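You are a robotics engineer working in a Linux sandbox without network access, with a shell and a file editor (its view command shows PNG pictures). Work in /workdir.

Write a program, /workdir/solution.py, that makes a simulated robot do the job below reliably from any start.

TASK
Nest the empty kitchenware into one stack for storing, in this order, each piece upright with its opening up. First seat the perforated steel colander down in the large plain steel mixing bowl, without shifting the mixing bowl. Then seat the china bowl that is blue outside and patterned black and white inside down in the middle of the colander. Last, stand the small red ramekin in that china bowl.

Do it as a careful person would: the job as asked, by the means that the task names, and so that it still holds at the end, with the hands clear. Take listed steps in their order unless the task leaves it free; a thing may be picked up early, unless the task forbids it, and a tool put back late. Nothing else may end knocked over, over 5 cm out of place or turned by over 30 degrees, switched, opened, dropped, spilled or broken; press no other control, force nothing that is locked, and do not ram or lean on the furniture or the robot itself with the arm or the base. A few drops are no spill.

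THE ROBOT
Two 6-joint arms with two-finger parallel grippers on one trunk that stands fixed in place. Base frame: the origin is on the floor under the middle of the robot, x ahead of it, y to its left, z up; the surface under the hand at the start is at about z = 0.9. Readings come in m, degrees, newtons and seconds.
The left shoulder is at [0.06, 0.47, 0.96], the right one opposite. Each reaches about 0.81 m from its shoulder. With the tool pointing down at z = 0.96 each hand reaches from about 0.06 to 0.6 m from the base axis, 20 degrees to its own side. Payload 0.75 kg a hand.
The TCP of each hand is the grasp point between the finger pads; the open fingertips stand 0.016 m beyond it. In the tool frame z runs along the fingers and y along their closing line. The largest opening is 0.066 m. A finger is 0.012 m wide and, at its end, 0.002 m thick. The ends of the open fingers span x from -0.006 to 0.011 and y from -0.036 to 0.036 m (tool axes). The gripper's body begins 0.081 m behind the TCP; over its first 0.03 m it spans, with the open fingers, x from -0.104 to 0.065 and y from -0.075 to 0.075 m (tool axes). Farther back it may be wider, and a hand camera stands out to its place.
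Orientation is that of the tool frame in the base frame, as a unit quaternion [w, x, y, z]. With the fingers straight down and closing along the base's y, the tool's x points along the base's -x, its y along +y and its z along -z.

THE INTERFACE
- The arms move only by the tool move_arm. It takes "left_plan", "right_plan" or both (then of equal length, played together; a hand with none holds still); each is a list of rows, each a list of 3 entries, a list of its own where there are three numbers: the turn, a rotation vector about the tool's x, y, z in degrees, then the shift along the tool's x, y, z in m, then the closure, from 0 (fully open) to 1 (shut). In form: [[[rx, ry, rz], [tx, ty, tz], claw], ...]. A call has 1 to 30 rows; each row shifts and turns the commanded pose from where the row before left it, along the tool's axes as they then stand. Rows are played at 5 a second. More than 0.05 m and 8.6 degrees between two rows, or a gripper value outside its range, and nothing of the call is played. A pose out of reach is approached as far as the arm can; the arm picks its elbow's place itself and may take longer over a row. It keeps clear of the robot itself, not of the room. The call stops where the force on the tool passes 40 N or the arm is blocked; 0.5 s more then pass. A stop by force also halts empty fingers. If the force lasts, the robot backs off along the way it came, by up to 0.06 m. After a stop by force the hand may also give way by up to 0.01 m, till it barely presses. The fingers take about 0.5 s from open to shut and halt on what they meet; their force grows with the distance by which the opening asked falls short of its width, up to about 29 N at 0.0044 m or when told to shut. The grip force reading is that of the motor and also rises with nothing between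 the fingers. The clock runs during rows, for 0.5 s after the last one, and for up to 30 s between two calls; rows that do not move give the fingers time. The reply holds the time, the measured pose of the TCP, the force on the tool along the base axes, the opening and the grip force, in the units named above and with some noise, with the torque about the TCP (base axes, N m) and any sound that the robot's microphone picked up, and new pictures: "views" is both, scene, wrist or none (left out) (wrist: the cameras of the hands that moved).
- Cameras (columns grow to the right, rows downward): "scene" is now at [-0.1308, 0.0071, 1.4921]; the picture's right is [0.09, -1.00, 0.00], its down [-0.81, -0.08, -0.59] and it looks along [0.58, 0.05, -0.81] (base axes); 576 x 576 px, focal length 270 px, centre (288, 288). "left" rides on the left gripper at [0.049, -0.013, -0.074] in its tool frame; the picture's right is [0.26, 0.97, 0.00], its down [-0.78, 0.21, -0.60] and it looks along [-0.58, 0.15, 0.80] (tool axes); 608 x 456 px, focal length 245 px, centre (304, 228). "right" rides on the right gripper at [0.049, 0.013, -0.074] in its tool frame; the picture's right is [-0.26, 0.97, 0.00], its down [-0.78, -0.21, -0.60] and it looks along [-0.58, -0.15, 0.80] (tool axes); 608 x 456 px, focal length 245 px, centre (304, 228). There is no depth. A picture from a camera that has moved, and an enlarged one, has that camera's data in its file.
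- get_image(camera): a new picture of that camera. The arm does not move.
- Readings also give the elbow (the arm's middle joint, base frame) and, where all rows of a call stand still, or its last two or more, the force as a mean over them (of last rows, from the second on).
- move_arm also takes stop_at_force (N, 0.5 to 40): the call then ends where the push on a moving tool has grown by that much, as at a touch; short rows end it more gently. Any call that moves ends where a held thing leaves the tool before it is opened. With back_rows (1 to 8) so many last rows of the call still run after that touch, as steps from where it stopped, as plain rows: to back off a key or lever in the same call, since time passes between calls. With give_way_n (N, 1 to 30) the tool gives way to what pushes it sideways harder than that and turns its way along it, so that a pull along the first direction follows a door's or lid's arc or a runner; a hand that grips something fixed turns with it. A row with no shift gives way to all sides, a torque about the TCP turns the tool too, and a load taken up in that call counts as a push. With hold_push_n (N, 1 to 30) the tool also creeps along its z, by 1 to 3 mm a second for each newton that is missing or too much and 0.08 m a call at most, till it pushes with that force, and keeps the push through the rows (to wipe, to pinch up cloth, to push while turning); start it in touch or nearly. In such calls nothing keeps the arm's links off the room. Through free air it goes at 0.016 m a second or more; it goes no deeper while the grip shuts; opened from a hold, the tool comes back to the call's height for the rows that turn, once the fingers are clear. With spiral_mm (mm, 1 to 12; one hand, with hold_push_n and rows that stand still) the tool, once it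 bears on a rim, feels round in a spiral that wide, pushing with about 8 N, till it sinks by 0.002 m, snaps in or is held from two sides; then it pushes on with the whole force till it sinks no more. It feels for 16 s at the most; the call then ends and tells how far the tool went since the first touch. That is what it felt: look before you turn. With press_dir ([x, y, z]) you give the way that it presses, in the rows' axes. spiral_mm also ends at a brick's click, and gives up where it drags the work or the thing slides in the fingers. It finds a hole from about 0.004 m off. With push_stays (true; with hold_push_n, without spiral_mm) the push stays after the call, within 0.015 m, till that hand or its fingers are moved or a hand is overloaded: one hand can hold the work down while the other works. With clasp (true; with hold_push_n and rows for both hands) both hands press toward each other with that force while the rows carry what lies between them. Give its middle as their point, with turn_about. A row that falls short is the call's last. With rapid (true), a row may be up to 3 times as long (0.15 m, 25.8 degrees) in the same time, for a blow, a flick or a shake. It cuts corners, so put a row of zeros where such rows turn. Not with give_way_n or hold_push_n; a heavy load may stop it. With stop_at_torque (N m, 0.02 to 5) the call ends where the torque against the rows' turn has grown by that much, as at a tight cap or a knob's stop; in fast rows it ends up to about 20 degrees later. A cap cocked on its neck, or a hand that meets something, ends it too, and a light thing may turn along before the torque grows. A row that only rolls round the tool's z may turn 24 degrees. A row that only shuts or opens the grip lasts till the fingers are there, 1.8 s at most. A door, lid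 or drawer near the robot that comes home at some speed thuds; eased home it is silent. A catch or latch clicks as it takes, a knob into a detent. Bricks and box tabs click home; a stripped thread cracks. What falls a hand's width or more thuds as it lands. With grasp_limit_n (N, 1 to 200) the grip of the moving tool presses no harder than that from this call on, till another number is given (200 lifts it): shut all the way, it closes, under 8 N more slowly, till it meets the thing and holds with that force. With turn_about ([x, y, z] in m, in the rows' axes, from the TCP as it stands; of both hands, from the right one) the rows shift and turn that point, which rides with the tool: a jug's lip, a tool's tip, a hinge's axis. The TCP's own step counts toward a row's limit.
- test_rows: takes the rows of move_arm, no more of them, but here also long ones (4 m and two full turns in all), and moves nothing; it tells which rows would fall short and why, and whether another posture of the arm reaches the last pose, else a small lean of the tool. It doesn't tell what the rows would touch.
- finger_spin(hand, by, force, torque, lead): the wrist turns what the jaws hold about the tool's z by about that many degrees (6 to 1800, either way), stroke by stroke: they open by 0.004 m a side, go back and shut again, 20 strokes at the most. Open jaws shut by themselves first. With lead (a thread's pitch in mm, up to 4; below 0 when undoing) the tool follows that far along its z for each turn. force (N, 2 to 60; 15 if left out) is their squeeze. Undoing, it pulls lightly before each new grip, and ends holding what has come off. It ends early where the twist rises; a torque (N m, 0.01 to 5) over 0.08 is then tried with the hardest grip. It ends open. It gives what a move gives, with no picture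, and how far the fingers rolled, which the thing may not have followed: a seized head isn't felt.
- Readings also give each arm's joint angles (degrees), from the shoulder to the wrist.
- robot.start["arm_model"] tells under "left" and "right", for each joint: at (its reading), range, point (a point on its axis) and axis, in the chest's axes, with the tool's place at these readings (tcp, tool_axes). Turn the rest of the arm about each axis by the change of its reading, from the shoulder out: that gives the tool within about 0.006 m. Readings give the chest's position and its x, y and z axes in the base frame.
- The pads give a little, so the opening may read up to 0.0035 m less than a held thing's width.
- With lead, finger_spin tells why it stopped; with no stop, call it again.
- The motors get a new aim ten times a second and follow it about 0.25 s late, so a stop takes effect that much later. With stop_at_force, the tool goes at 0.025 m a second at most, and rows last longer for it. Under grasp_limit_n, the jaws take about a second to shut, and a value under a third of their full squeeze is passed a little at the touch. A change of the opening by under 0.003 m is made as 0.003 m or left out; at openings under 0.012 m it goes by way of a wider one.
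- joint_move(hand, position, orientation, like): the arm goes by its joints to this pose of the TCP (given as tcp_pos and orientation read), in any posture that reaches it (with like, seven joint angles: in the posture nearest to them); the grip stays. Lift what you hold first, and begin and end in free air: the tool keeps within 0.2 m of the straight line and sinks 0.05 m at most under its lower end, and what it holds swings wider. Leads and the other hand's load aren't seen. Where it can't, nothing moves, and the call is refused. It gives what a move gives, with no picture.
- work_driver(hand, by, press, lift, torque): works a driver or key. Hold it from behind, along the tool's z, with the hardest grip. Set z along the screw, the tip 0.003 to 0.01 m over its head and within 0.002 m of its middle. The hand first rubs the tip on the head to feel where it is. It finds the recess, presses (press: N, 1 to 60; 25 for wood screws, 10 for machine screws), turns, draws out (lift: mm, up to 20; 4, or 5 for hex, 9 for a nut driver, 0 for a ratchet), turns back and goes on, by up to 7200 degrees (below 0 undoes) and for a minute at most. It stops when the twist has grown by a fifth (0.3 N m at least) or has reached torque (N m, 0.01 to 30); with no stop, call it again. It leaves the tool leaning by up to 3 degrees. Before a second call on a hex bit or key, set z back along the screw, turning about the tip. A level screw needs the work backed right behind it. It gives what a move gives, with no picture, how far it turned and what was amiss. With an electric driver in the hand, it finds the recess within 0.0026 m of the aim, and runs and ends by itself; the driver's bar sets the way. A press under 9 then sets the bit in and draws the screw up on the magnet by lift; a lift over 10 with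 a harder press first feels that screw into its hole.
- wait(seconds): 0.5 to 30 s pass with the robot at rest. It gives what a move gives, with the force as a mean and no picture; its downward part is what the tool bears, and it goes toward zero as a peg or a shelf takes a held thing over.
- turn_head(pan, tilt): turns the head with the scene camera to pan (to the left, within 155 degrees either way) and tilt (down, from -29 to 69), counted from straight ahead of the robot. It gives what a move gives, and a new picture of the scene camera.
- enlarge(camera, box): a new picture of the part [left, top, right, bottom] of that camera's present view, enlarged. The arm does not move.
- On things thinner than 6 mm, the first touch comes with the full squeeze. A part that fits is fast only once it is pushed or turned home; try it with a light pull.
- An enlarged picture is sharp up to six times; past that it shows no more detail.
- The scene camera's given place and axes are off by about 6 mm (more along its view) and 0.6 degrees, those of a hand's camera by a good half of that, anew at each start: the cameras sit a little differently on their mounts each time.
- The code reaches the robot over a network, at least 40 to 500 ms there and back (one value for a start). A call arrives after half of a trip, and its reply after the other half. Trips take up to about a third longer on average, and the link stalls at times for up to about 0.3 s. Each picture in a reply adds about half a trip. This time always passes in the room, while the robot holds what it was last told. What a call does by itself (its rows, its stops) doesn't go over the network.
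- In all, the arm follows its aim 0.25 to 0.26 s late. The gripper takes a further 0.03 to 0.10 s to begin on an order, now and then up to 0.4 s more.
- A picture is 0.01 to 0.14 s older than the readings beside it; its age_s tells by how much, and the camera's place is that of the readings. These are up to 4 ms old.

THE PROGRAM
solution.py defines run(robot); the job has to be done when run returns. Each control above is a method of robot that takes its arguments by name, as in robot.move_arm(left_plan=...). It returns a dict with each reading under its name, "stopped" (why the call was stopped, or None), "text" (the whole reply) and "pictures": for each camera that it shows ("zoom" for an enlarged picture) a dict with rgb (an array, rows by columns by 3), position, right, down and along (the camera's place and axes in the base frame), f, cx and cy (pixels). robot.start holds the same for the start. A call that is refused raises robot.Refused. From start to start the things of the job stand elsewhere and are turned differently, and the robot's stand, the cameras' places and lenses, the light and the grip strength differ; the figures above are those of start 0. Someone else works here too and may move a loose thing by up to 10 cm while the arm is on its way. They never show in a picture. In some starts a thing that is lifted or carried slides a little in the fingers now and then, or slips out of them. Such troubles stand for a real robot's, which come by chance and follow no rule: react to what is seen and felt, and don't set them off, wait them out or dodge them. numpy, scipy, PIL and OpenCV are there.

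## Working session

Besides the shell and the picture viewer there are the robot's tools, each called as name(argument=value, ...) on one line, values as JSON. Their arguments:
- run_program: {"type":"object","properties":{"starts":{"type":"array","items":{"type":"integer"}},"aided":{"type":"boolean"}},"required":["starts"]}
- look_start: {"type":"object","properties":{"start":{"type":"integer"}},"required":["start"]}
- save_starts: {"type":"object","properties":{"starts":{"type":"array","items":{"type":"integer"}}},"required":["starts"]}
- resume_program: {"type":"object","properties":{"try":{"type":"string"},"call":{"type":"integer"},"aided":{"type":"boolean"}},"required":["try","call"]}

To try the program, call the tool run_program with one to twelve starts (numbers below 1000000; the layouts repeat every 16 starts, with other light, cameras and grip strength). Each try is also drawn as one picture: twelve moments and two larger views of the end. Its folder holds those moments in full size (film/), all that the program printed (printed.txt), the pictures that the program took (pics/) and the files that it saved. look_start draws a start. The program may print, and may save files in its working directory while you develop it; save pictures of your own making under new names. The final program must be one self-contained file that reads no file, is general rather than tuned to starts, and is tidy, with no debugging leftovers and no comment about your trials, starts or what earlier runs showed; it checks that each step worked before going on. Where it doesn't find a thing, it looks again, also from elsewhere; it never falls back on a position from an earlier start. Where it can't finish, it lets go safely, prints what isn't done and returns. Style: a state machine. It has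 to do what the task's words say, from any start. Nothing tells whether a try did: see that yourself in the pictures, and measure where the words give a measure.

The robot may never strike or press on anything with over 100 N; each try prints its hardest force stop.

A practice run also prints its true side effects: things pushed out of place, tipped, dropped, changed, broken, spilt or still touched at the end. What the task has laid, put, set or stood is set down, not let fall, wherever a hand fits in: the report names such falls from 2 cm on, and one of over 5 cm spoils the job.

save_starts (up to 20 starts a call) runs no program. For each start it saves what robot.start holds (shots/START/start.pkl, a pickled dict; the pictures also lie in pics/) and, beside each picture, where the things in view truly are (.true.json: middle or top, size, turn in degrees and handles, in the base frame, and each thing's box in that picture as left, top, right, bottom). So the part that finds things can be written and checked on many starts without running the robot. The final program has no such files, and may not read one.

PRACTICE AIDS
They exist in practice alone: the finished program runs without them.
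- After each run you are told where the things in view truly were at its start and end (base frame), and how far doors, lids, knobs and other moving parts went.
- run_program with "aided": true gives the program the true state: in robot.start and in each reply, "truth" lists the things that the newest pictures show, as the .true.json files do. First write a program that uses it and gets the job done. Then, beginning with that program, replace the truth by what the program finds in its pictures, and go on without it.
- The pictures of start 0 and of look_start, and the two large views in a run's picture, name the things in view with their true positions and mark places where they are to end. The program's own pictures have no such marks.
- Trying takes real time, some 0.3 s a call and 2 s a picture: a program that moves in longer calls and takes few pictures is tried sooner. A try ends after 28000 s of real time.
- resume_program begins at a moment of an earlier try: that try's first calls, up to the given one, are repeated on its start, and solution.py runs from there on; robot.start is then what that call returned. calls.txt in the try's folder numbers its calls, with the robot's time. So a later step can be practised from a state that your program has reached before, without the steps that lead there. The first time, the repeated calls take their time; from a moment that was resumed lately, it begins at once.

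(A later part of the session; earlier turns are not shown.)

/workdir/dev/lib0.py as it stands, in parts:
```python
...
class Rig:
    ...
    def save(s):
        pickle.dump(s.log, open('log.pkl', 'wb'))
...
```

```bash
cd /workdir; cat dev/p4_plan.py dev/dev_tail.py dev/mk.sh; ls; ls runs 2>/dev/null | tail -30
```

```text
# ---------------------------------------------------------------- planning

APPROACH_GAPS = {0.046: 0.0, 0.03: 0.015, 0.018: 0.025}     # of the fingers, each with its cost
HOVER = 0.045                   # fingertips over the rim for the look before a pinch
CLEARANCE = 0.04                # of what is carried, over the stack
MOST_ROLL = 0.85                # of what the wrist allows

# astride and grip are the tool's poses in the rim frame before and after the fingers shut;
# body holds the piece's points in that frame.
Pinch = namedtuple('Pinch', 'arm outward astride grip cost gap body', defaults=(None,))
Seating = namedtuple('Seating', 'frame side rise cost')


def headroom(points, things, margin):
    """How far points could sink before one comes within margin (sideways) of these pieces or the counter."""
    room = points[:, 2].min() - COUNTER_Z
    for ware, rim in things:
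        offsets = points - rim.centre
        height = offsets @ rim.axis
        distance = np.sqrt(np.maximum(dot(offsets, offsets) - height ** 2, 0))
        over = distance < ware.extent + margin
        if over.any():
            room = min(room, np.min(height[over] + ware.height - ware.floor_at(distance[over] + margin)))
    return room


def top_of(things):
    return max(rim_points(*thing)[:, 2].max() for thing in things)


def seat_in(taker, ware):
    """The rim of a piece that is seated in another."""
    return Rim(foot_of(*taker) + taker.ware.floor_at(ware.wall[0][0]) * taker.rim.axis + ware.height * UP, UP)


def nominal_grip(arm, ware, skew, lean=0.0):
    """The tool in the rim frame when it pinches the wall, leaning by skew along it and by lean more than it does."""
    half = ware.pinch_depth / 2
    on_wall = np.array([ware.radius_at(ware.height - half) - ware.thickness / 2, 0, -half])
    upright = np.column_stack([[0, arm.sign, 0], [arm.sign, 0, 0], -UP])
    axes = turn([0, np.radians(ware.pinch_lean + lean), 0]) @ turn([np.radians(arm.sign * skew), 0, 0]) @ upright
    return Pose(on_wall + (half - TIP) * axes[:, 2], axes)


def plan_seating(arm, ware, body, grip, read_grip, stack, side=None):
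    """The lowest, most central and level pose for a held piece at which the fingers can open inside the stack.

    grip is the true pose of the tool in the rim frame, read_grip the one by the arm's readings;
    side is the bearing of the pinch, if that is settled.
    """
    foot = foot_of(ware, seat_in(stack[-1], ware))
    home = bearing(arm.shoulder - foot)
    hand = placed(grip, opening_points(ware.release_gap))
    berth = 0.008 if stack[-1].ware is MIXING_BOWL else 0.005
    if side is None:
        choices = product(home + np.radians(np.arange(-70, 71, 10)), (*range(-24, 0, 3), *range(0, 13)), (0.0,))
    else:
        choices = product((side,), range(-24, 13), (-0.004, -0.002, 0.0, 0.002))
    seatings = []
    for side, tip, off in choices:
        axes = turn(side * UP) @ turn([0, -np.radians(tip), 0])
        frame = Pose(foot + off * heading(side) + ware.height * axes[:, 2], axes)
        touch = -headroom(placed(frame, body), stack, 0.0)
        rise = max(touch, berth - headroom(placed(frame, hand), stack, 0.003))
        frame = Pose(frame.p + rise * UP, axes)
        pose = chained(frame, read_grip)
        over = arm.overreach(pose)
        cost = (rise + (rise - touch) + abs(off) + 0.0002 * abs(tip) + 0.003 * abs(wrapped(side - home))
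                + 0.05 * max(0, over + 0.03) + 5 * max(0, over) + max(0, arm.roll(pose) - MOST_ROLL))
        seatings.append(Seating(frame, side, rise, cost))
    return min(seatings, key=lambda seating: seating.cost)


def plan_pinch(arm, ware, rim, handles, stack, failed=None):
    """The most natural pinch on a piece that this arm reaches, clear of its handles and of the stack.

    The fingers lean along the rim as much as the arm needs to reach into the stack afterwards.
    A piece that is lost swings down toward its pinch, so that is turned from the counter's front edge.
    A pinch like the failed one is taken only if there is no good other one.
    """
    body = ware_points(ware)
    grips = {skew: nominal_grip(arm, ware, skew) for skew in (0, 9, 18, 27)}
    costs = {skew: 0.00012 * skew + plan_seating(arm, ware, body, grip, grip, stack).cost
             for skew, grip in grips.items()}
    home = bearing(arm.shoulder - rim.centre)
    safe_x = min(rim.centre[0], stack[0].rim.centre[0])
    options = []
    for skew, lean in product(grips, range(0, 40, 3)):
        astride = nominal_grip(arm, ware, skew, lean)
        for off in range(-75, 76, 5):
            side = home + np.radians(off)
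            if handles is not None and abs(wrapped(2 * (side - handles))) / 2 < np.radians(29):
                continue
            pose = chained(rim_frame(rim, heading(side)), astride)
            way_in = [pose, backed(pose, 0.035), backed(pose, ware.pinch_depth + HOVER)]
            over, roll = max(map(arm.overreach, way_in)), arm.roll(pose)
            if over < 0 and roll < MOST_ROLL and not arm.crowds_shoulder(pose):
                landing_x = rim.centre[0] + 2 * ware.radius * np.cos(side)
                cost = (costs[skew] + 0.00002 * abs(off) + 0.002 * roll + 0.5 * ware.radius * np.radians(lean)
                        + 0.3 * max(0, over + EASE) + 0.05 * max(0, safe_x - landing_x))
                if failed and failed.arm is arm and degrees_between(failed.outward, heading(side)) < 22:
                    cost += 0.02
                options += [(Pinch(arm, heading(side), astride, grips[skew], cost + narrowing, gap), way_in)
                            for gap, narrowing in APPROACH_GAPS.items()]
    hands = {gap: hand_points(gap) for gap in APPROACH_GAPS}
    for pinch, way_in in sorted(options, key=lambda option: option[0].cost):
        if all(headroom(placed(step, hands[pinch.gap]), stack, pinch.gap / 8) > 0.005 for step in way_in):
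            if ware.handle:
                body = np.concatenate([body, handle_points(ware, handles - bearing(pinch.outward))])
            return pinch._replace(body=body)
    return None


def carrying(arm, ware, grip, frame, ease=EASE):
    """The tool's pose for a held piece in this rim frame, tipped as much more as the arm needs to reach it."""
    return arm.leant(chained(frame, grip), frame.p - ware.height / 2 * frame.R[:, 2], ease)


def passing_over(arm, ware, grip, place, side, top, ease=EASE):
    """The tool's pose that holds a piece over a place, with the piece and the hand clear of the height top."""
    points = np.concatenate([placed(inverse(grip), ware_points(ware)), hand_points(0)])
    frame = Pose(np.r_[place[:2], top + CLEARANCE + ware.height], turn(side * UP))
    for _ in range(3):
        pose = carrying(arm, ware, grip, frame, ease)
        frame = Pose(frame.p + (top + CLEARANCE - placed(pose, points)[:, 2].min()) * UP, frame.R)
    return pose


def rise_over(arm, ware, grip, stack):
    """Poses that lift a held piece higher than the stack; where the reach is short, toward the shoulder."""
    start = chained(arm.pose, inverse(grip))
    middle, side = start.p - ware.height / 2 * start.R[:, 2], bearing(start.R[:, 0])
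    bottom, top = foot_of(ware, rim_of(start))[2], top_of(stack)
    inward = heading(bearing(arm.shoulder - middle))
    poses = []
    for z in np.linspace(min(bottom, top), top, 4):
        level = passing_over(arm, ware, grip, middle, side, z, ease=-np.inf)
        place = middle + inward * np.clip(1.2 * (arm.overreach(level) + EASE), 0, 0.7 * max(0, z + CLEARANCE - bottom))
        if any(level_distance(place, rim.centre) < other.extent + ware.extent + CLEARANCE for other, rim in stack):
            place = middle
        poses.append(passing_over(arm, ware, grip, place, side, z))
    return poses


def swing_over(arm, ware, grip, place, side, top):
    """Poses that carry a held piece to a place, on an arc round the shoulder."""
    start = chained(arm.pose, inverse(grip))
    a, b = start.p - ware.height / 2 * start.R[:, 2] - arm.shoulder, place - arm.shoulder
    first_side = bearing(start.R[:, 0])
    poses = []
    for part in np.linspace(0, 1, 9)[1:]:
        angle = bearing(a) + part * wrapped(bearing(b) - bearing(a))
        distance = np.hypot(*a[:2]) + part * (np.hypot(*b[:2]) - np.hypot(*a[:2]))
        poses.append(passing_over(arm, ware, grip, arm.shoulder + distance * heading(angle),
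                                  first_side + part * wrapped(side - first_side), top))
    return poses


# ======== development wrapper (not part of the final program) ========
import pickle as _pk, time as _time, traceback as _tb, sys as _sys
np.set_printoptions(precision=1, suppress=True, linewidth=200)
_NAMES = {'mixing bowl': 'steel mixing bowl', 'colander': 'colander', 'china bowl': 'serving bowl', 'ramekin': 'ramekin'}
_S = dict(truth={}, log=[], fits=[], clock=0, n=0, job=None, pic=None, score=0, mix=None)

_START0 = {'arm_model': {'left': {'at': [-0.12, -19.28, 0.0, 90.73, 0.08, 108.84, -0.17], 'range': [[-175.0, 175.0], [-104.0, 70.0], [0.0, 0.0], [2.0, 178.0], [-175.0, 175.0], [-105.0, 126.0], [-175.0, 175.0]], 'point': [[0.06, 0.47, -0.048], [0.06, 0.47, 0.0], [0.06, 0.47, 0.0], [0.0172, 0.4699, 0.3028], [0.2068, 0.4703, 0.3664], [0.3016, 0.4705, 0.3982], [0.3011, 0.4704, 0.2935]], 'axis': [[0.0, 0.0, -1.0], [-0.0021, 1.0, 0.0], [0.0, 0.0, 0.0], [-0.0021, 1.0, 0.0], [-0.9481, -0.002, -0.318], [-0.0017, 1.0, -0.0013], [0.0052, 0.0013, 1.0]], 'slides': [False, False, False, False, False, False, False], 'tcp': [0.3006, 0.4703, 0.1985], 'tool_axes': [[-1.0, 0.0005, 0.0044], [0.0005, 1.0, -0.0013], [-0.0044, -0.0013, -1.0]]}, 'right': {'at': [0.03, -19.27, 0.0, 90.76, -0.12, 108.89, 0.08], 'range': [[-175.0, 175.0], [-104.0, 70.0], [0.0, 0.0], [2.0, 178.0], [-175.0, 175.0], [-105.0, 126.0], [-175.0, 175.0]], 'point': [[0.06, -0.47, -0.0481], [0.06, -0.47, 0.0], [0.06, -0.47, 0.0], [0.0172, -0.47, 0.3028], [0.2069, -0.4699, 0.3663], [0.3017, -0.4699, 0.3981], [0.301, -0.4701, 0.2933]], 'axis': [[0.0, 0.0, 1.0], [-0.0006, 1.0, 0.0], [0.0, 0.0, 0.0], [-0.0006, 1.0, 0.0], [0.9483, 0.0006, 0.3174], [0.0001, 1.0, -0.002], [-0.0066, -0.002, -1.0]], 'slides': [False, False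, False, False, False, False, False], 'tcp': [0.3004, -0.4702, 0.1983], 'tool_axes': [[-1.0, 0.0022, 0.0058], [0.0022, 1.0, -0.002], [-0.0058, -0.002, -1.0]]}}}

class _Spy:
    def __init__(s, robot):
        s._r = robot; s.start = robot.start; s.Refused = robot.Refused
        s._note('start', {}, robot.start)
    def _note(s, name, kw, r):
        if r.get('pictures'):
            _S['pic'] = _S['n']
            _S['truth'].update({t['name']: dict(t, n=_S['n']) for t in r.get('truth') or []})
        _S['clock'] = r.get('clock', _S['clock'])
        d = {k: v for k, v in r.items() if k != 'pictures'}
        d.update(call=name, kw=kw, n=_S['n'], cams={c: {k: v for k, v in p.items() if k != 'rgb'} for c, p in (r.get('pictures') or {}).items()})
        _S['log'].append(d)
    def __getattr__(s, name):
        def f(**kw):
            r = getattr(s._r, name)(**kw)
            _S['n'] += 1
            s._note(name, kw, r)
            if name == 'move_arm':
                h = 'left' if 'left_plan' in kw else 'right'
                arm = [a for a in _S['job'].arms if a.hand == h][0]
                snd = [l for l in r['text'].split('\n') if 'sound' in l.lower() or 'thud' in l.lower()]
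                print(f"   #{_S['n']} {h[0]} t={r['clock']} p={np.array(r[h+'_tcp_pos'])*1000} lag={(np.array(r[h+'_tcp_pos'])-arm.aim.p)*1000} F={np.linalg.norm(r[h+'_force']):.0f} gap={r[h+'_finger_gap']*1000:.1f} over={arm.overreach(arm.aim)*1000:.0f}", r['stopped'] or '', *snd)
            return r
        return f

def _true(ware):
    return _S['truth'].get(_NAMES[ware.name])

_view = Camera.view
def _v(self, picture):
    v = _view(self, picture); v.n = _S['pic']; v.cam = self.name
    return v
Camera.view = _v
_judged = judged
def judged(ware, rim, score, strict):
    _S['score'] = score; _S['rim'] = rim
    return _judged(ware, rim, score, strict)
_fit_rim = fit_rim
def fit_rim(views, ware, guess, shift, tilt, **kw):
    f = _fit_rim(views, ware, guess, shift, tilt, **kw)
    t = _true(ware); rim = _S['rim']
    mid = rim.centre - ware.height / 2 * rim.axis
    err = f"err={(mid - t['centre']) * 1000} true={np.array(t['centre'])*1000} tilt {t['tilt']}{'' if t['n'] >= views[0].n else ' OLD'}" if t else f'at {mid*1000}'
    print(f"   #{views[0].n} fit {ware.name[:3]} {''.join(v.cam[0] for v in views)} s={_S['score']:.2f}{'' if f else ' FAIL'} move={(rim.centre - guess.centre) * 1000} axis={np.degrees(rim.axis[:2])} {err}")
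    _S['fits'].append(dict(n=views[0].n, ware=ware.name, guess=tuple(guess), shift=shift, tilt=tilt, kw=kw, rim=tuple(rim), ok=bool(f), support=_S['score'], truth=t, state=_S.get('state'),
        views=[dict(n=v.n, cam=v.cam, eye=v.eye, axes=v.axes, free=np.packbits(v.free > .5)) for v in views]))
    return f

def _wrap(name, fmt):
    g = globals()[name]
    def w(*a, **k):
        r = g(*a, **k)
        s = fmt(r, *a)
        if s: print('     ', name, s)
        return r
    globals()[name] = w
def _g(g): return f"[r {g.p[0]*1000:.0f} d {-(g.p+TIP*g.R[:,2])[2]*1000:.0f} {np.degrees(np.arcsin(-g.R[:2,2])).round()}]"
_wrap('find_handles', lambda r, *a: f'{np.degrees(r[0]):.0f} {r[1]:.2f}')
_wrap('looks_like_steel', lambda r, *a: '' if r else 'NO')
_wrap('colour_match', lambda r, *a: f'{r[0]:.2f}' if len(r) == 1 else '')
_wrap('plan_pinch', lambda r, *a: f'{r.arm.hand} {np.degrees(bearing(r.outward)):.0f} {_g(r.astride)} gap {r.gap} cost {r.cost*1000:.1f}' if r else '')
def _seat(r, arm, ware, body, grip, rg, stack, side=None):
    if grip is rg: return
    seat = foot_of(ware, seat_in(stack[-1], ware)); goal = foot_of(ware, rim_of(r.frame))
    now = foot_of(ware, rim_of(chained(arm.pose, inverse(rg))))
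    return f'side {np.degrees(wrapped(r.side - bearing(arm.shoulder - seat))):.0f} tip {np.degrees(np.arcsin(r.frame.R[2,0])):.0f} foot {(goal - seat)*1000} now {(now - goal)*1000} grip {_g(grip)} read {_g(rg)}'
_wrap('plan_seating', _seat)

def _state(name):
    g = getattr(Job, name)
    def w(self, *a, **k):
        print(f'== {name} {self.ware.name} t={_S["clock"]}'); _S['state'] = name
        return g(self, *a, **k)
    setattr(Job, name, w)
for _n in 'survey locate sight_stack approach close_in grasp lift carry lower straighten release inspect give_up recover put_back finish'.split():
    if hasattr(Job, _n): _state(_n)

def _preset(job, spy):
    job.head.face(*HEAD_POSES[0])
    def tr(w): return Rim(np.array(_true(w)['centre']) + w.height / 2 * UP, UP)
    seen = fit_rim([job.head.zoom(rim_points(COLANDER, tr(COLANDER)), 0.03)], COLANDER, tr(COLANDER), 0.01, 2.0)
    job.stack = [Standing(MIXING_BOWL, Rim(np.r_[seen.centre[:2], 1.025], UP)), Standing(COLANDER, seen)]
    job.ware, job.rim, job.setbacks = CHINA_BOWL, tr(CHINA_BOWL), 1
    job.survey = job.next_piece

def run(robot):
    spy = _Spy(robot)
    out = _sys.stdout
    with open('dev.txt', 'w') as fh:
        _sys.stdout = fh
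        try:
            if 'arm_model' not in spy.start:
                print('RESUME', list(spy.start))
                spy.start = dict(_START0, **spy.start)
            _S['job'] = Job(spy)
            if spy.start['clock'] > 1: _preset(_S['job'], spy)
            _S['job'].run()
            for w in ORDER:
                t = _true(w)
                if t: print(' END', w.name, t['centre'], 'tilt', t['tilt'], t['foot_top_z'])
        except Exception:
            print(_tb.format_exc()); print(_tb.format_exc()[-600:], file=out)
        finally:
            _sys.stdout = out
            _pk.dump(dict(log=_S['log'], fits=_S['fits']), open('log.pkl', 'wb'))
    print(''.join(l for l in open('dev.txt') if l[0] not in ' =')[-900:])
#!/bin/sh
cd /workdir/dev
cat p1_base.py p2_vision.py p3_arm.py p4_plan.py p5_job.py > core.py
if [ "$1" = final ]; then cp core.py ../solution.py; else cat core.py dev_tail.py > ../solution.py; fi
python3 -m py_compile ../solution.py
__pycache__
dev
pics
runs
shots
solution.py
start0
012_start104
012_start105
012_start106
012_start107
012_start108
012_start109
012_start110
012_start39
013_start29
014_start29
015_start100
015_start101
015_start102
015_start104
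015_start105
015_start106
015_start108
016_start1000
016_start1001
016_start1002
016_start1003
016_start1004
016_start1005
016_start1006
016_start1007
016_start1008
016_start1009
016_start1010
016_start1011
017_start1001
```

```bash
cd /workdir; cat dev/p2_vision.py
```

```text
# ---------------------------------------------------------------- pictures

def sample(image, pixels):
    """Values of an image at any array of pixel places; zero outside it."""
    flat = np.clip(np.nan_to_num(pixels), -9, 9999).astype(np.float32).reshape(-1, 2)
    count = len(flat)
    flat = np.pad(flat, ((0, -count % 512), (0, 0))).reshape(-1, 512, 2)
    values = cv2.remap(image, flat, None, cv2.INTER_LINEAR).reshape((-1,) + image.shape[2:])
    return values[:count].reshape(pixels.shape[:-1] + image.shape[2:])


class View:
    """A picture with its camera, its thinned edges and the part of it that nothing known hides."""

    def __init__(self, picture):
        self.rgb = np.asarray(picture['rgb'], np.float32)
        self.eye = np.array(picture['position'], float)
        self.axes = np.array([picture[key] for key in ('right', 'down', 'along')], float)
        self.focal = float(picture['f'])
        self.middle = np.array([picture['cx'], picture['cy']], float) - 0.5
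        self.free = np.ones(self.rgb.shape[:2], np.float32)
        self.fields = {}

    def move(self, motion):
        self.eye, self.axes = placed(motion, self.eye), self.axes @ motion.R.T

    def depth(self, points):
        return np.maximum((points - self.eye) @ self.axes[2], 1e-3)

    def pixel(self, points):
        return (points - self.eye) @ self.axes[:2].T * (self.focal / self.depth(points))[..., None] + self.middle

    def frames(self, points):
        """Whether all these points lie within the picture."""
        pixels = self.pixel(points)
        return bool(np.all((pixels > 0) & (pixels < self.free.shape[::-1])))

    def at_height(self, point, z):
        """Where the line of sight through a point meets a height."""
        return self.eye + (point - self.eye) * (z - self.eye[2]) / (point[2] - self.eye[2])

    def cover(self, points, margin):
        """The part of the picture behind the convex body with these corners, and margin (m) round it."""
        covered = np.zeros_like(self.free)
        points = points[self.depth(points) > 0.004]
        if len(points) > 2:
            hull = cv2.convexHull(np.clip(self.pixel(points), -9999, 9999).astype(np.int32))
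            cv2.fillConvexPoly(covered, hull, 1)
            cv2.polylines(covered, [hull], True, 1, 1 + int(2 * margin * self.focal / self.depth(points).max()))
        return covered

    def hide(self, covered):
        self.free, self.fields = self.free * (1 - covered), {}

    def past(self, ware, rim):
        """This view without what a piece hides."""
        view = copy(self)
        view.hide(self.cover(placed(rim_frame(rim, self.eye - rim.centre), ware_points(ware)), 0.002))
        return view

    def into(self, ware, rim):
        """This view without the near wall of a piece, for a look at what is in it."""
        frame, points = rim_frame(rim, self.eye - rim.centre), ware_points(ware)
        opening = rim.centre + (ware.radius - 0.005) * spokes(rim.axis, round_angles(72))
        view = copy(self)
        view.hide(self.cover(placed(frame, points[points[:, 0] > 0]), 0.002) * (1 - self.cover(opening, 0)))
        return view

    def edges(self, blur):
        """Thin edges, as their strength times the cosine and sine of twice their normal's angle."""
        if not self.fields:
            image = cv2.GaussianBlur(np.log(self.rgb + 14), (0, 0), 1.0)
            gx = cv2.Sobel(image, cv2.CV_32F, 1, 0, scale=1 / 8)
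            gy = cv2.Sobel(image, cv2.CV_32F, 0, 1, scale=1 / 8)
            field = cv2.GaussianBlur(np.dstack([dot(gx, gx) - dot(gy, gy), 2 * dot(gx, gy)]), (0, 0), 0.8)
            power = np.linalg.norm(field, axis=-1)
            angle = np.arctan2(field[..., 1], field[..., 0]) / 2
            step = np.dstack([np.cos(angle), np.sin(angle)])
            grid = np.dstack(np.meshgrid(np.arange(power.shape[1]), np.arange(power.shape[0])))
            crest = (power >= sample(power, grid + step)) & (power > sample(power, grid - step))
            floor = max(0.045 ** 2, 6 * np.median(power))
            self.fields[0] = (field * (crest * self.free / (power + floor))[..., None]).astype(np.float32)
        if blur not in self.fields:
            self.fields[blur] = cv2.GaussianBlur(self.fields[0], (0, 0), blur) * float(blur * np.sqrt(2 * np.pi))
        return self.fields[blur]

    def share_of(self, colour, points):
        """For each row of points, the share of those in free view that have this colour."""
        pixels = self.pixel(points)
        red, green, blue = np.moveaxis(sample(self.rgb, pixels) + 3, -1, 0)
        if colour == 'blue':
            hit = (blue > 1.5 * red) & (blue > 1.15 * green)
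        elif colour == 'red':
            hit = (red > 2.3 * green) & (red > 2.0 * blue)
        else:
            hit = (blue > 0.6 * red) & (blue < 1.3 * red) & (green > 25)
        seen = sample(self.free, pixels) > 0.5
        return (hit & seen).sum(-1) / np.maximum(seen.sum(-1), 0.3 * seen.shape[-1])


class Outline:
    """Rows of points with the direction of an edge through each, as a view would show them."""

    def __init__(self, view, points, tangents):
        self.view, self.points = view, points
        self.normals = unit(np.cross(tangents, points - view.eye))
        across = self.normals @ view.axes[:2].T
        self.metres = np.linalg.norm(across, axis=-1) * view.depth(points) / view.focal
        self.across = unit(across)
        self.pixels = view.pixel(points)
        self.seen = sample(view.free, self.pixels) > 0.5

    @classmethod
    def of_rims(cls, view, ware, centres, axes, count):
        """The rim edges of a piece, one row for each pose."""
        radial = np.tile(spokes(axes, round_angles(count)), (1, len(ware.rings), 1))
        radius, depth, outward, upward, share = np.repeat(np.array(ware.rings), count, 0).T[..., None]
        axes = axes[:, None]
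        points = centres[:, None] + radius * radial - depth * axes
        outline = cls(view, points, np.cross(axes, radial))
        outline.seen &= dot(outward * radial + upward * axes, unit(view.eye - points)) > share[:, 0]
        return outline

    def response(self, blur, offsets):
        """How much edge of the right direction lies so many pixels beside each point."""
        field = sample(self.view.edges(blur), self.pixels[:, :, None] + offsets[:, None] * self.across[:, :, None])
        x, y = self.across[..., :1], self.across[..., 1:]
        return np.clip(field[..., 0] * (x * x - y * y) + field[..., 1] * 2 * x * y, 0, None) * self.seen[..., None]

    def hits(self, blur):
        """For each row, how many of its points lie on edges."""
        return np.minimum(self.response(blur, np.zeros(1))[..., 0] / 0.8, 1).sum(1)


def support(outlines, blur, least=0.3):
    """For each row of the outlines, the share of it in view that lies on edges; least is the share due in view."""
    seen = np.concatenate([outline.seen for outline in outlines], 1)
    return sum(outline.hits(blur) for outline in outlines) / np.maximum(seen.sum(1), least * seen.shape[1])


def fit_rim(views, ware, guess, shift, tilt, least=0.3, pivot=None, strict=False):
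    """The pose that lays a piece's rim best on the edges of these views, or None if it doesn't show.

    shift (m; one figure, or one for each axis) and tilt (degrees, about the pivot) tell how far off
    the guess may be. A strict fit asks for more of the rim: it is to tell whether the piece is there.
    """
    pivot = guess.centre if pivot is None else pivot
    spread = np.r_[np.broadcast_to(shift, 3), np.radians([tilt, tilt])]
    first, second = plane_axes(guess.axis)
    state = np.random.default_rng(0).normal(size=(150, 5)) * spread
    state[0] = 0
    offsets = np.arange(-3.0, 4.0)

    def poses():
        lean = state[:, 3:4] * first + state[:, 4:] * second
        lift = np.outer(lean @ (pivot - guess.centre), guess.axis)
        return guess.centre + state[:, :3] + lift, unit(guess.axis + lean)

    for blur, rounds, count, keep in ((6, 3, 48, 0.7), (3, 4, 48, 0.4), (1.6, 5, 96, 0.3), (1.0, 5, 180, 0)):
        for _ in range(rounds):
            centres, axes = poses()
            stiffness, force = np.diag(spread ** -2), -(state / spread ** 2)[..., None]
            for view in views:
                outline = Outline.of_rims(view, ware, centres, axes, count)
                pull = outline.response(blur, offsets * blur) ** 2 * np.exp(-offsets ** 2 / 6)
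                total = pull.sum(-1) + 1e-9
                miss = pull @ offsets / total * blur * outline.metres
                weight = np.minimum(total, 1) / (blur * outline.metres + 1e-6) ** 2 * 24 / count
                lever = outline.points - (pivot + state[:, None, :3])
                rise = dot(outline.normals, axes[:, None])
                slopes = np.dstack([outline.normals, -rise * (lever @ first), -rise * (lever @ second)])
                weighted = (slopes * weight[..., None]).transpose(0, 2, 1)
                stiffness, force = stiffness + weighted @ slopes, force + weighted @ miss[..., None]
            state = state + np.linalg.solve(stiffness, force)[..., 0]
        scores = support([Outline.of_rims(view, ware, *poses(), count) for view in views], max(blur * 0.7, 1.2), least)
        order = np.argsort(0.004 * np.sum((state / spread) ** 2, 1) - scores)[:max(1, int(keep * len(state)))]
        state = state[order]
    centres, axes = poses()
    return judged(ware, Rim(centres[0], axes[0]), scores[order[0]], strict)


def judged(ware, rim, score, strict):
    """The rim, if enough of it lies on edges; a steel one is partly lost in what it mirrors."""
    enough = (0.5 if ware.colour else 0.33) + 0.13 * strict
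    return rim if score > enough else None


def colour_match(view, ware, centres, axis=UP):
    """How well places in a view show a piece's coloured wall (facing the camera) and its white inside."""
    toward = unit(np.cross(axis, np.cross(view.eye - centres, axis)))[:, None]
    angles = np.linspace(-1.1, 1.1, 9)[:, None]
    near = np.cos(angles) * toward + np.sin(angles) * np.cross(axis, toward)
    outside = [centres[:, None] + ware.radius_at(ware.height - depth) * near - depth * axis for depth in (0.012, 0.022)]
    inside = [centres[:, None] - part * ware.radius * near for part in (0.6, 0.8)]
    return view.share_of(ware.colour, np.concatenate(outside, 1)) * view.share_of('white', np.concatenate(inside, 1))


def likely_places(view, ware, z, area, count):
    """The places in an area where a view is most like an upright piece with its rim at the height z."""
    step = 0.005
    xs, ys = (np.arange(low, high, step) for low, high in area)
    centres = np.stack(np.meshgrid(xs, ys, [z], indexing='ij'), -1).reshape(-1, 3)
    blur = float(np.clip(np.round(0.003 * view.focal / np.median(view.depth(centres)), 1), 1.2, 6))
    score = np.concatenate([support([Outline.of_rims(view, ware, part, UP[None], 40)], blur)
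                            for part in np.array_split(centres, 1 + len(centres) // 4000)])
    if ware.colour:
        score = score * (0.3 + colour_match(view, ware, centres))
    places = []
    for _ in range(count):
        places.append(centres[score.argmax()])
        score[level_distance(centres, places[-1]) < 0.6 * ware.radius] = -1
    return places


def looks_like_steel(view, ware, rim):
    """Steel mirrors the room, so it is not much brighter inside than the picture as a whole."""
    radii = ware.radius * spokes(rim.axis, round_angles(24))
    inside = np.concatenate([rim.centre + part * radii for part in (0.3, 0.5, 0.7)])
    return np.median(sample(view.rgb, view.pixel(inside))) < 2.4 * np.median(view.rgb)


def find_handles(view, ware, rim):
    """The bearing of a piece's pair of handles, and how well they show there."""
    angles = np.radians(np.arange(0.0, 180.0, 1.5))
    wires = placed(rim_frame(rim, heading(0)), np.array([handle_points(ware, angle) for angle in angles]))
    runs = np.gradient(wires.reshape(len(angles), 2, -1, 3), axis=2).reshape(wires.shape)
    score = support([Outline(view, wires, unit(runs))], 3.0)
    return angles[score.argmax()], score.max() - np.median(score)
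```

```bash
cd /workdir/runs; ls 016_start1001 016_start1001/pics | head -100; cat 016_start1001/printed.txt; sed -n 40,75p 016_start1001/calls.txt; cat 016_start1000/printed.txt
```

```text
016_start1001:
calls.txt
film
film.png
pics
printed.txt
solution.py

016_start1001/pics:
000_left.json
000_left.png
000_right.json
000_right.png
000_scene.json
000_scene.png
002_scene.json
002_scene.png
003_zoom.json
003_zoom.png
004_zoom.json
004_zoom.png
005_scene.json
005_scene.png
006_zoom.json
006_zoom.png
007_scene.json
007_scene.png
008_zoom.json
008_zoom.png
010_right.json
010_right.png
011_zoom.json
011_zoom.png
014_left.json
014_left.png
020_left.json
020_left.png
023_left.json
023_left.png
024_zoom.json
024_zoom.png
025_zoom.json
025_zoom.png
027_zoom.json
027_zoom.png
028_zoom.json
028_zoom.png
031_zoom.json
031_zoom.png
032_zoom.json
032_zoom.png
034_zoom.json
034_zoom.png
035_zoom.json
035_zoom.png
044_zoom.json
044_zoom.png
045_zoom.json
045_zoom.png
048_scene.json
048_scene.png
049_zoom.json
049_zoom.png
050_scene.json
050_scene.png
051_zoom.json
051_zoom.png
053_left.json
053_left.png
054_zoom.json
054_zoom.png
057_right.json
057_right.png
063_right.json
063_right.png
066_right.json
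066_right.png
067_zoom.json
067_zoom.png
068_zoom.json
068_zoom.png
076_scene.json
076_scene.png
077_zoom.json
077_zoom.png
078_scene.json
078_scene.png
079_zoom.json
079_zoom.png
080_scene.json
080_scene.png
081_zoom.json
081_zoom.png
082_scene.json
082_scene.png
083_zoom.json
083_zoom.png
084_scene.json
084_scene.png
085_zoom.json
china bowl: it does not show over the stack
china bowl: a move ended early: stopped in row 4 (right hand): the held thing left the tool; the commanded pose is now the measured one
china bowl: it lies crooked where no hand fits in
china bowl: it lies crooked where no hand fits in
china bowl: it lies crooked where no hand fits in
china bowl: it lies crooked where no hand fits in
china bowl: it lies crooked where no hand fits in
china bowl: it lies crooked where no hand fits in
Not done: nesting the china bowl, the ramekin.
40 62.0 s move_arm
41 63.2 s turn_head
42 64.0 s enlarge
43 66.9 s turn_head
44 67.3 s enlarge
45 70.8 s move_arm
46 71.1 s get_image
47 71.6 s enlarge
48 74.4 s move_arm
49 74.6 s get_image
50 77.2 s move_arm
51 78.7 s move_arm
52 80.7 s move_arm
53 84.7 s move_arm
54 85.0 s get_image
55 90.1 s move_arm
56 90.3 s get_image
57 90.8 s enlarge
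58 91.2 s enlarge
59 93.9 s move_arm
60 95.9 s move_arm
61 97.9 s move_arm
62 100.9 s move_arm
63 104.0 s move_arm
64 105.3 s turn_head
65 105.7 s enlarge
66 107.1 s turn_head
67 107.5 s enlarge
68 109.1 s turn_head
69 109.5 s enlarge
70 111.0 s turn_head
71 111.4 s enlarge
72 112.9 s turn_head
73 113.2 s enlarge
74 114.8 s turn_head
75 115.1 s enlarge
china bowl: it is not in the fingers
ramekin: a move ended early: stopped in row 3 (right hand): the force on the tool passed its limit at 40 N (the readings are from after the stop); the commanded pose is now the measured one
ramekin: it does not show over the stack
All pieces are nested.
```

View /workdir/runs/016_start1001/film.png

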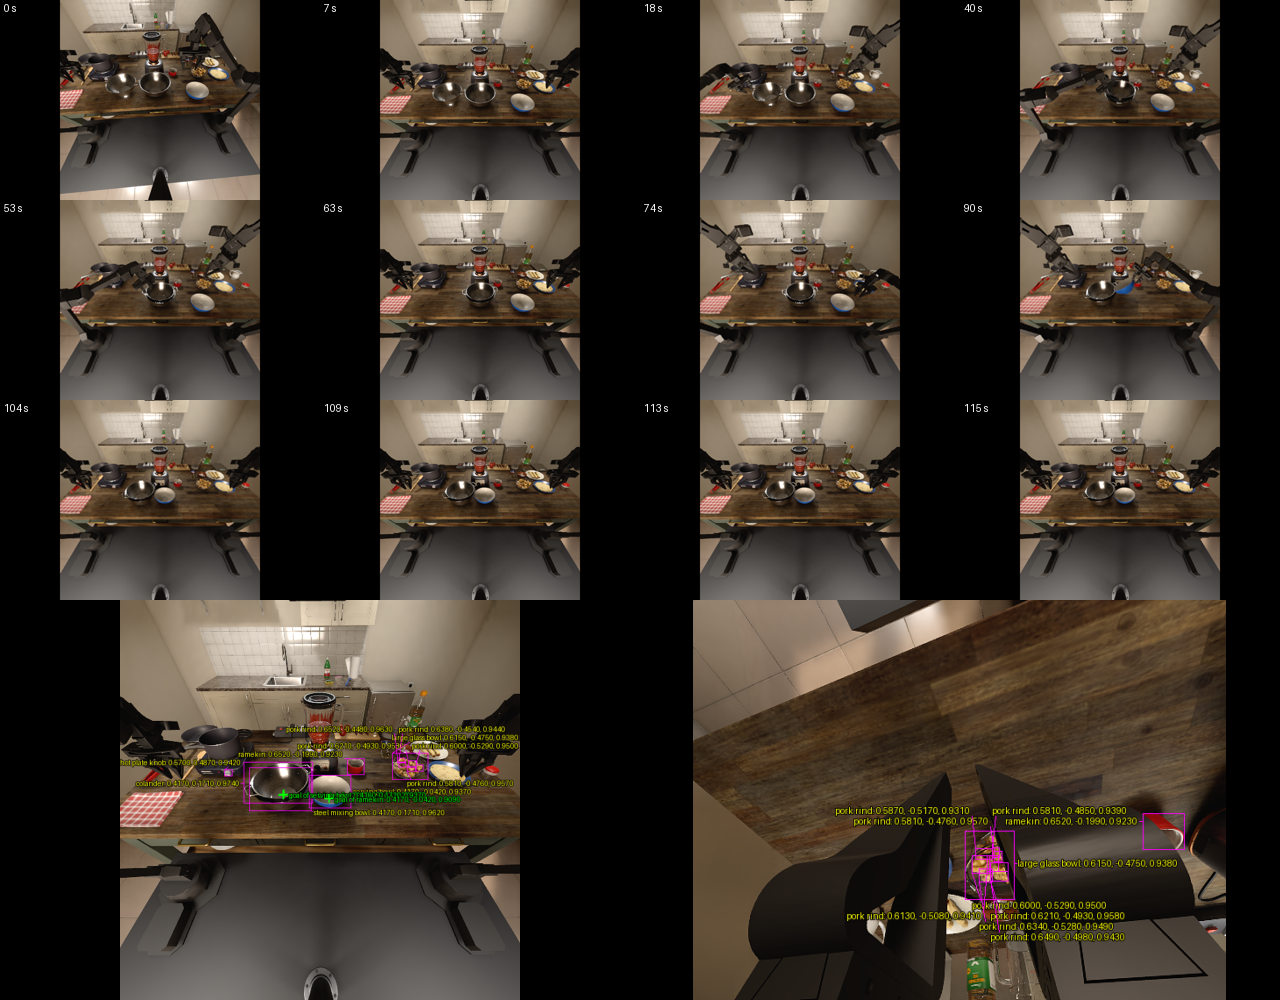

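```bash
cd /workdir/runs; python3 -c "
from PIL import Image
import glob
fs=['016_start1001/pics/057_right.png','016_start1001/pics/063_right.png','016_start1001/pics/066_right.png','016_start1001/pics/067_zoom.png']
ims=[Image.open(f).convert('RGB').resize((608,456)) for f in fs]
W=Image.new('RGB',(1216,912))
for i,m in enumerate(ims): W.paste(m,((i%2)*608,(i//2)*456))
W.save('/workdir/pics/a.png')
"; cat 016_start1000/calls.txt | tail -70 | tr '\n' ';'; ls 016_start1000/pics/*.png | tail -40 | xargs -n1 basename | tr '\n' ' '
```

```text
140 203.6 s move_arm;141 206.2 s move_arm;142 210.1 s move_arm;143 213.2 s move_arm;144 214.3 s turn_head;145 214.6 s enlarge;146 216.0 s turn_head;147 217.0 s enlarge;148 219.7 s turn_head;149 219.9 s enlarge;150 223.2 s move_arm;151 223.4 s get_image;152 223.7 s enlarge;153 229.2 s move_arm;154 229.3 s get_image;155 231.7 s move_arm;156 233.4 s move_arm;157 235.4 s move_arm;158 239.7 s move_arm;159 239.9 s get_image;160 243.7 s move_arm;161 243.8 s get_image;162 244.2 s enlarge;163 244.4 s enlarge;164 246.1 s move_arm;165 250.0 s move_arm;166 250.2 s get_image;167 253.8 s move_arm;168 256.3 s move_arm;169 258.1 s move_arm;170 260.4 s move_arm;171 263.2 s move_arm;172 267.9 s move_arm;173 270.9 s move_arm;174 272.1 s turn_head;175 272.3 s enlarge;176 273.8 s turn_head;177 274.8 s enlarge;178 277.7 s turn_head;179 277.9 s enlarge;180 281.2 s move_arm;181 281.4 s get_image;182 281.8 s enlarge;183 286.4 s move_arm;184 286.6 s get_image;185 289.1 s move_arm;186 290.5 s move_arm;187 292.6 s move_arm;188 297.1 s move_arm;189 297.2 s get_image;190 301.3 s move_arm;191 301.4 s get_image;192 301.8 s enlarge;193 302.1 s enlarge;194 305.0 s move_arm;195 305.2 s enlarge;196 305.4 s enlarge;197 308.2 s move_arm;198 308.4 s enlarge;199 308.6 s enlarge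;200 311.4 s move_arm;201 311.5 s enlarge;202 311.7 s enlarge;203 314.1 s move_arm;204 316.4 s move_arm;205 318.6 s move_arm;206 321.7 s move_arm;207 321.8 s enlarge;208 322.1 s enlarge;209 325.8 s move_arm;148_zoom.png 149_zoom.png 151_zoom.png 152_zoom.png 157_right.png 166_scene.png 167_zoom.png 168_scene.png 169_zoom.png 170_scene.png 171_zoom.png 173_left.png 174_zoom.png 176_right.png 182_right.png 184_right.png 185_zoom.png 187_zoom.png 190_right.png 199_scene.png 200_zoom.png 201_scene.png 202_zoom.png 203_scene.png 204_zoom.png 206_left.png 207_zoom.png 209_right.png 215_right.png 217_right.png 218_zoom.png 219_zoom.png 221_zoom.png 222_zoom.png 225_zoom.png 226_zoom.png 228_zoom.png 229_zoom.png 234_zoom.png 235_zoom.png 
```

View /workdir/pics/a.png

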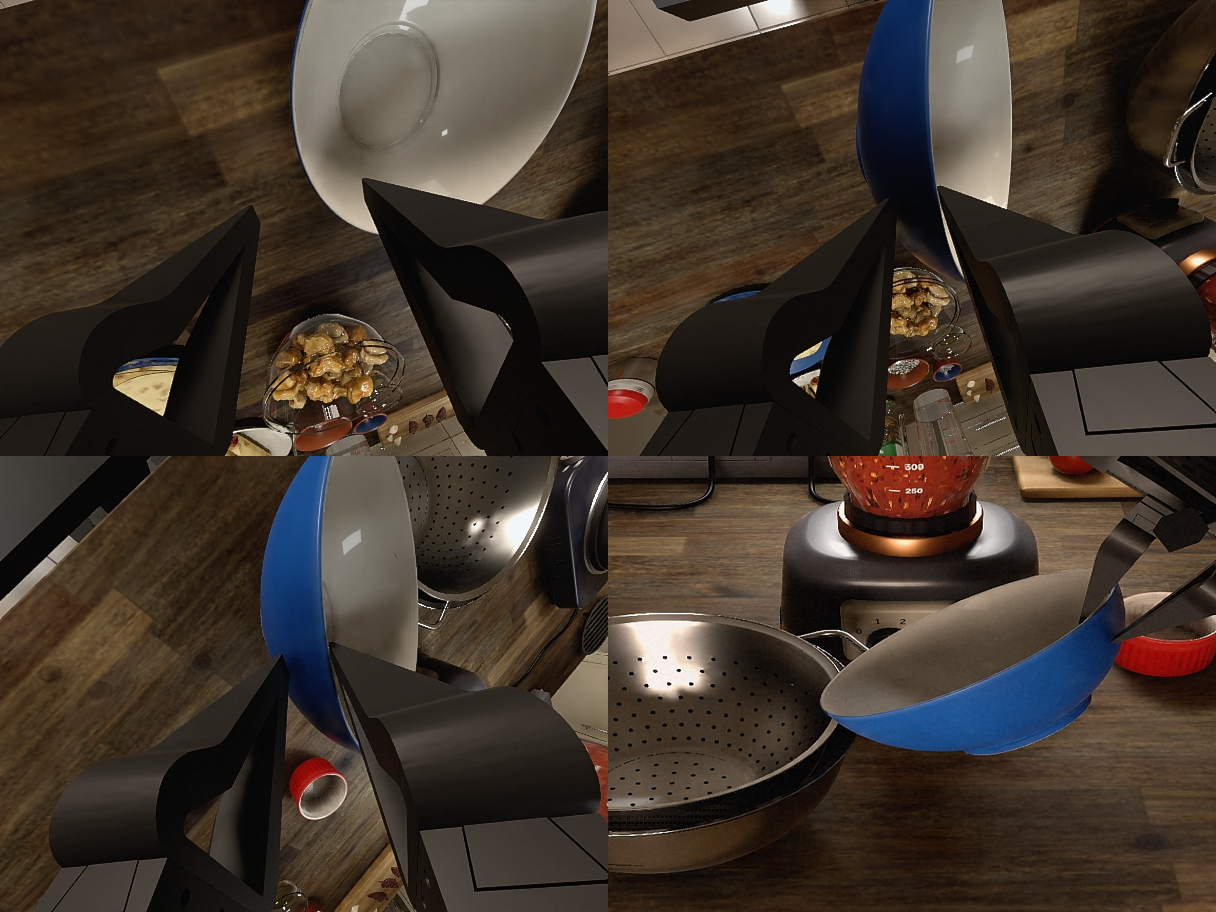

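```bash
cd /workdir/dev; cat t33.py; python3 t33.py china 5 | tail -90
```

```text
import glob,re,pickle,sys
rows=[]
for f in sorted(glob.glob('../runs/0[0-9][0-9]_*/dev.txt')):
    if int(f.split('/')[2][:3])<int(sys.argv[2]): continue
    try: log=pickle.load(open(f.replace('dev.txt','log.pkl'),'rb'))['log']
    except Exception: continue
    L=open(f).read().split('\n')
    for i,l in enumerate(L):
        if l.startswith('== grasp '+sys.argv[1]):
            g=[];gr=[];F=None
            for x in L[i+1:]:
                if x.startswith('==') and x.split()[1] in('release','recover'): break
                m=re.match(r'   #(\d+) ([lr]) .*gap=([\d.]+)',x)
                if m:
                    g.append(float(m.group(3)))
                    if F is None: F=log[int(m.group(1))][('left' if m.group(2)=='l' else 'right')+'_grasp_force']
                m=re.search(r'grip \[r (\d+) d (-?\d+) \[ *(-?\d+)\. +(-?\d+)',x)
                if m: gr.append((int(m.group(2)),int(m.group(3))))
            if len(g)>3: rows.append((F,f.split('/')[2].replace('start',''),g[:3]+g[-1:],gr[:2]))
for r in sorted(rows): print(*r)
21.4 010_47 [7.2, 7.4, 7.4, 7.4] [(25, 17), (26, 17)]
21.8 007_10 [8.5, 8.7, 8.7, 8.5] [(25, 19), (24, 18)]
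21.8 007_9 [7.6, 7.7, 7.8, 7.4] [(27, 12), (25, 19)]
22.9 011_62 [8.2, 9.2, 8.6, 8.0] [(25, 15), (22, 14)]
23.4 007_1 [7.8, 7.8, 7.8, 7.5] [(23, 18), (23, 21)]
23.4 012_103 [2.3, 4.3, 5.5, 5.5] [(22, 25), (20, 30)]
23.6 005_2 [7.6, 7.3, 7.6, 7.3] []
23.8 006_2 [8.3, 7.9, 7.9, 7.9] [(22, 15), (23, 16)]
23.8 008_18 [8.5, 8.8, 9.2, 8.8] [(24, 14), (25, 14)]
24.1 010_2 [8.9, 8.6, 8.6, 8.6] [(24, 13), (23, 17)]
24.2 007_11 [7.4, 7.7, 7.7, 7.2] [(26, 21), (24, 21)]
24.2 011_2 [7.3, 7.3, 7.3, 7.3] [(25, 15), (26, 15)]
24.7 007_6 [8.1, 6.5, 6.5, 6.5] [(26, 11), (24, 22)]
24.8 011_17 [8.1, 7.4, 7.4, 7.4] [(24, 19), (24, 19)]
24.8 012_110 [9.1, 8.3, 8.0, 7.9] [(23, 22), (24, 22)]
25.0 010_17 [7.8, 7.5, 7.4, 7.4] [(24, 21), (23, 22)]
25.0 010_17 [8.5, 8.1, 8.2, 8.1] [(25, 20), (26, 20)]
25.1 010_6 [8.4, 7.4, 7.4, 7.4] [(27, 22), (25, 21)]
26.2 010_19 [8.3, 8.3, 8.3, 7.9] [(26, 14), (22, 12)]
26.5 009_19 [9.4, 8.6, 8.6, 8.6] [(28, 13), (28, 13)]
27.8 009_27 [8.3, 7.4, 7.4, 7.3] [(24, 21), (24, 21)]
27.8 012_106 [8.1, 8.1, 8.1, 8.1] [(25, 17), (25, 17)]
27.8 012_108 [7.6, 7.4, 7.4, 7.3] [(26, 20), (25, 23)]
27.9 008_22 [7.8, 7.5, 7.5, 7.2] [(25, 19), (25, 21)]
28.0 011_22 [8.4, 8.4, 8.1, 2.7] [(25, 18), (27, 19)]
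28.0 015_108 [7.4, 7.3, 7.4, 30.4] [(26, 20)]
28.1 009_38 [2.3, 3.6, 3.6, 3.2] [(25, 15), (26, 13)]
28.1 015_106 [8.3, 8.1, 8.1, 29.9] [(25, 18)]
29.1 005_0 [8.9, 8.4, 8.6, 8.4] []
29.1 006_0 [7.0, 7.2, 7.2, 7.0] [(19, 12), (25, 17)]
29.1 012_39 [6.8, 6.8, 6.8, 6.8] [(25, 16), (26, 13)]
29.2 007_3 [7.8, 7.4, 7.4, 7.4] [(24, 21), (26, 21)]
29.2 010_39 [6.8, 6.8, 7.2, 6.8] [(25, 16), (23, 16)]
29.7 006_7 [9.1, 8.2, 8.2, 8.2] [(30, 19), (32, 23)]
30.1 010_46 [8.2, 7.4, 7.4, 7.4] [(24, 20), (24, 19)]
30.2 009_46 [9.4, 9.0, 9.0, 8.6] [(23, 21), (24, 14)]
30.4 011_46 [8.2, 7.4, 7.4, 7.4] [(25, 19), (25, 14)]
31.9 007_8 [8.1, 7.6, 7.6, 7.6] [(24, 19), (24, 19)]
32.5 008_30 [9.3, 7.6, 7.6, 7.5] [(23, 13), (23, 13)]
32.5 015_100 [8.0, 7.3, 7.3, 7.3] [(26, 20), (26, 21)]
32.6 012_100 [7.7, 7.3, 7.3, 7.3] [(25, 21), (25, 22)]
32.7 011_72 [6.7, 2.5, 2.5, 0.0] [(25, 17), (25, 19)]
32.7 015_102 [7.8, 7.6, 7.6, 7.6] [(27, 11), (26, 20)]
32.7 015_102 [8.0, 7.1, 7.3, 7.1] [(26, 20), (26, 16)]
32.7 015_104 [8.1, 8.1, 8.1, 30.2] [(25, 17)]
32.8 008_16 [9.5, 8.4, 7.8, 7.6] [(25, 22), (24, 21)]
32.8 008_23 [9.0, 8.7, 8.7, 8.6] [(24, 17), (26, 18)]
32.8 008_28 [8.2, 8.4, 8.4, 8.2] [(26, 14), (26, 14)]
32.8 009_29 [8.6, 8.6, 8.1, 7.9] [(25, 20), (25, 19)]
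32.8 012_107 [6.7, 7.0, 7.0, 6.7] [(25, 15), (25, 15)]
32.9 007_4 [8.5, 7.7, 7.7, 7.7] [(25, 19), (25, 20)]
32.9 008_20 [8.7, 7.8, 7.8, 7.8] [(25, 20), (24, 21)]
32.9 008_31 [6.8, 6.8, 6.8, 6.6] [(25, 17), (25, 17)]
32.9 009_26 [7.3, 6.5, 3.0, 3.0] [(26, 15), (26, 17)]
32.9 011_29 [7.6, 7.4, 7.4, 7.2] [(24, 20), (25, 20)]
33.0 009_21 [8.6, 7.3, 7.3, 7.3] [(25, 20), (25, 19)]
33.0 012_102 [8.2, 8.0, 8.0, 8.0] [(27, 11), (25, 18)]
33.0 012_104 [7.8, 7.9, 7.9, 7.8] [(25, 16), (25, 16)]
33.1 007_5 [8.2, 6.6, 6.6, 6.6] [(26, 19), (25, 22)]
33.1 009_24 [7.6, 7.2, 7.4, 7.2] [(26, 18), (26, 18)]
33.1 012_101 [7.4, 7.4, 7.4, 7.3] [(25, 21), (24, 22)]
33.2 007_13 [7.3, 7.3, 7.3, 7.0] [(25, 17), (25, 16)]
33.2 009_54 [7.9, 7.6, 7.6, 7.6] [(26, 13), (25, 17)]
33.2 012_105 [8.3, 8.1, 8.3, 8.1] [(26, 18), (25, 18)]
33.2 012_109 [8.9, 7.8, 7.8, 7.4] [(26, 21), (29, 9)]
33.3 009_25 [6.9, 6.9, 6.9, 6.9] [(25, 17), (25, 17)]
33.4 015_101 [7.6, 7.4, 7.4, 7.2] [(25, 21), (25, 22)]
33.4 015_105 [8.3, 8.1, 8.1, 30.1] [(26, 19)]
33.5 007_12 [8.6, 8.6, 8.6, 8.3] [(25, 17), (25, 16)]
33.5 010_4 [8.0, 7.4, 7.4, 7.4] [(26, 21), (26, 20)]
```

```bash
cd /workdir/runs; python3 -c "
from PIL import Image
import glob
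fs=['148_zoom','149_zoom','151_zoom','152_zoom','157_right','167_zoom','182_right','184_right','185_zoom','187_zoom','190_right','200_zoom']
ims=[Image.open('016_start1000/pics/'+f+'.png').convert('RGB').resize((400,330)) for f in fs]
W=Image.new('RGB',(1600,990))
for i,m in enumerate(ims): W.paste(m,((i%4)*400,(i//4)*330))
W.save('/workdir/pics/a.png')
"; sed -n 105,145p 016_start1000/calls.txt | tr '\n' ';'; ls 016_start1000/pics/*.png | tail -60 | head -24| xargs -n1 basename | tr '\n' ' '
```

```text
105 144.9 s move_arm;106 146.1 s turn_head;107 147.1 s enlarge;108 150.0 s turn_head;109 150.2 s enlarge;110 153.5 s move_arm;111 153.7 s get_image;112 154.0 s enlarge;113 158.7 s move_arm;114 158.8 s get_image;115 161.1 s move_arm;116 162.8 s move_arm;117 164.6 s move_arm;118 169.1 s move_arm;119 169.3 s get_image;120 173.1 s move_arm;121 173.3 s get_image;122 173.6 s enlarge;123 173.9 s enlarge;124 177.5 s move_arm;125 177.7 s enlarge;126 177.9 s enlarge;127 180.9 s move_arm;128 181.0 s enlarge;129 181.3 s enlarge;130 184.0 s move_arm;131 184.2 s enlarge;132 184.4 s enlarge;133 186.4 s move_arm;134 189.3 s move_arm;135 193.4 s move_arm;136 193.6 s get_image;137 196.8 s move_arm;138 199.5 s move_arm;139 201.3 s move_arm;140 203.6 s move_arm;141 206.2 s move_arm;142 210.1 s move_arm;143 213.2 s move_arm;144 214.3 s turn_head;145 214.6 s enlarge;107_zoom.png 109_zoom.png 110_zoom.png 113_zoom.png 114_zoom.png 120_zoom.png 121_zoom.png 123_scene.png 124_zoom.png 125_scene.png 126_zoom.png 128_left.png 129_zoom.png 132_right.png 138_right.png 140_right.png 141_zoom.png 142_zoom.png 144_zoom.png 145_zoom.png 148_zoom.png 149_zoom.png 151_zoom.png 152_zoom.png 
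```

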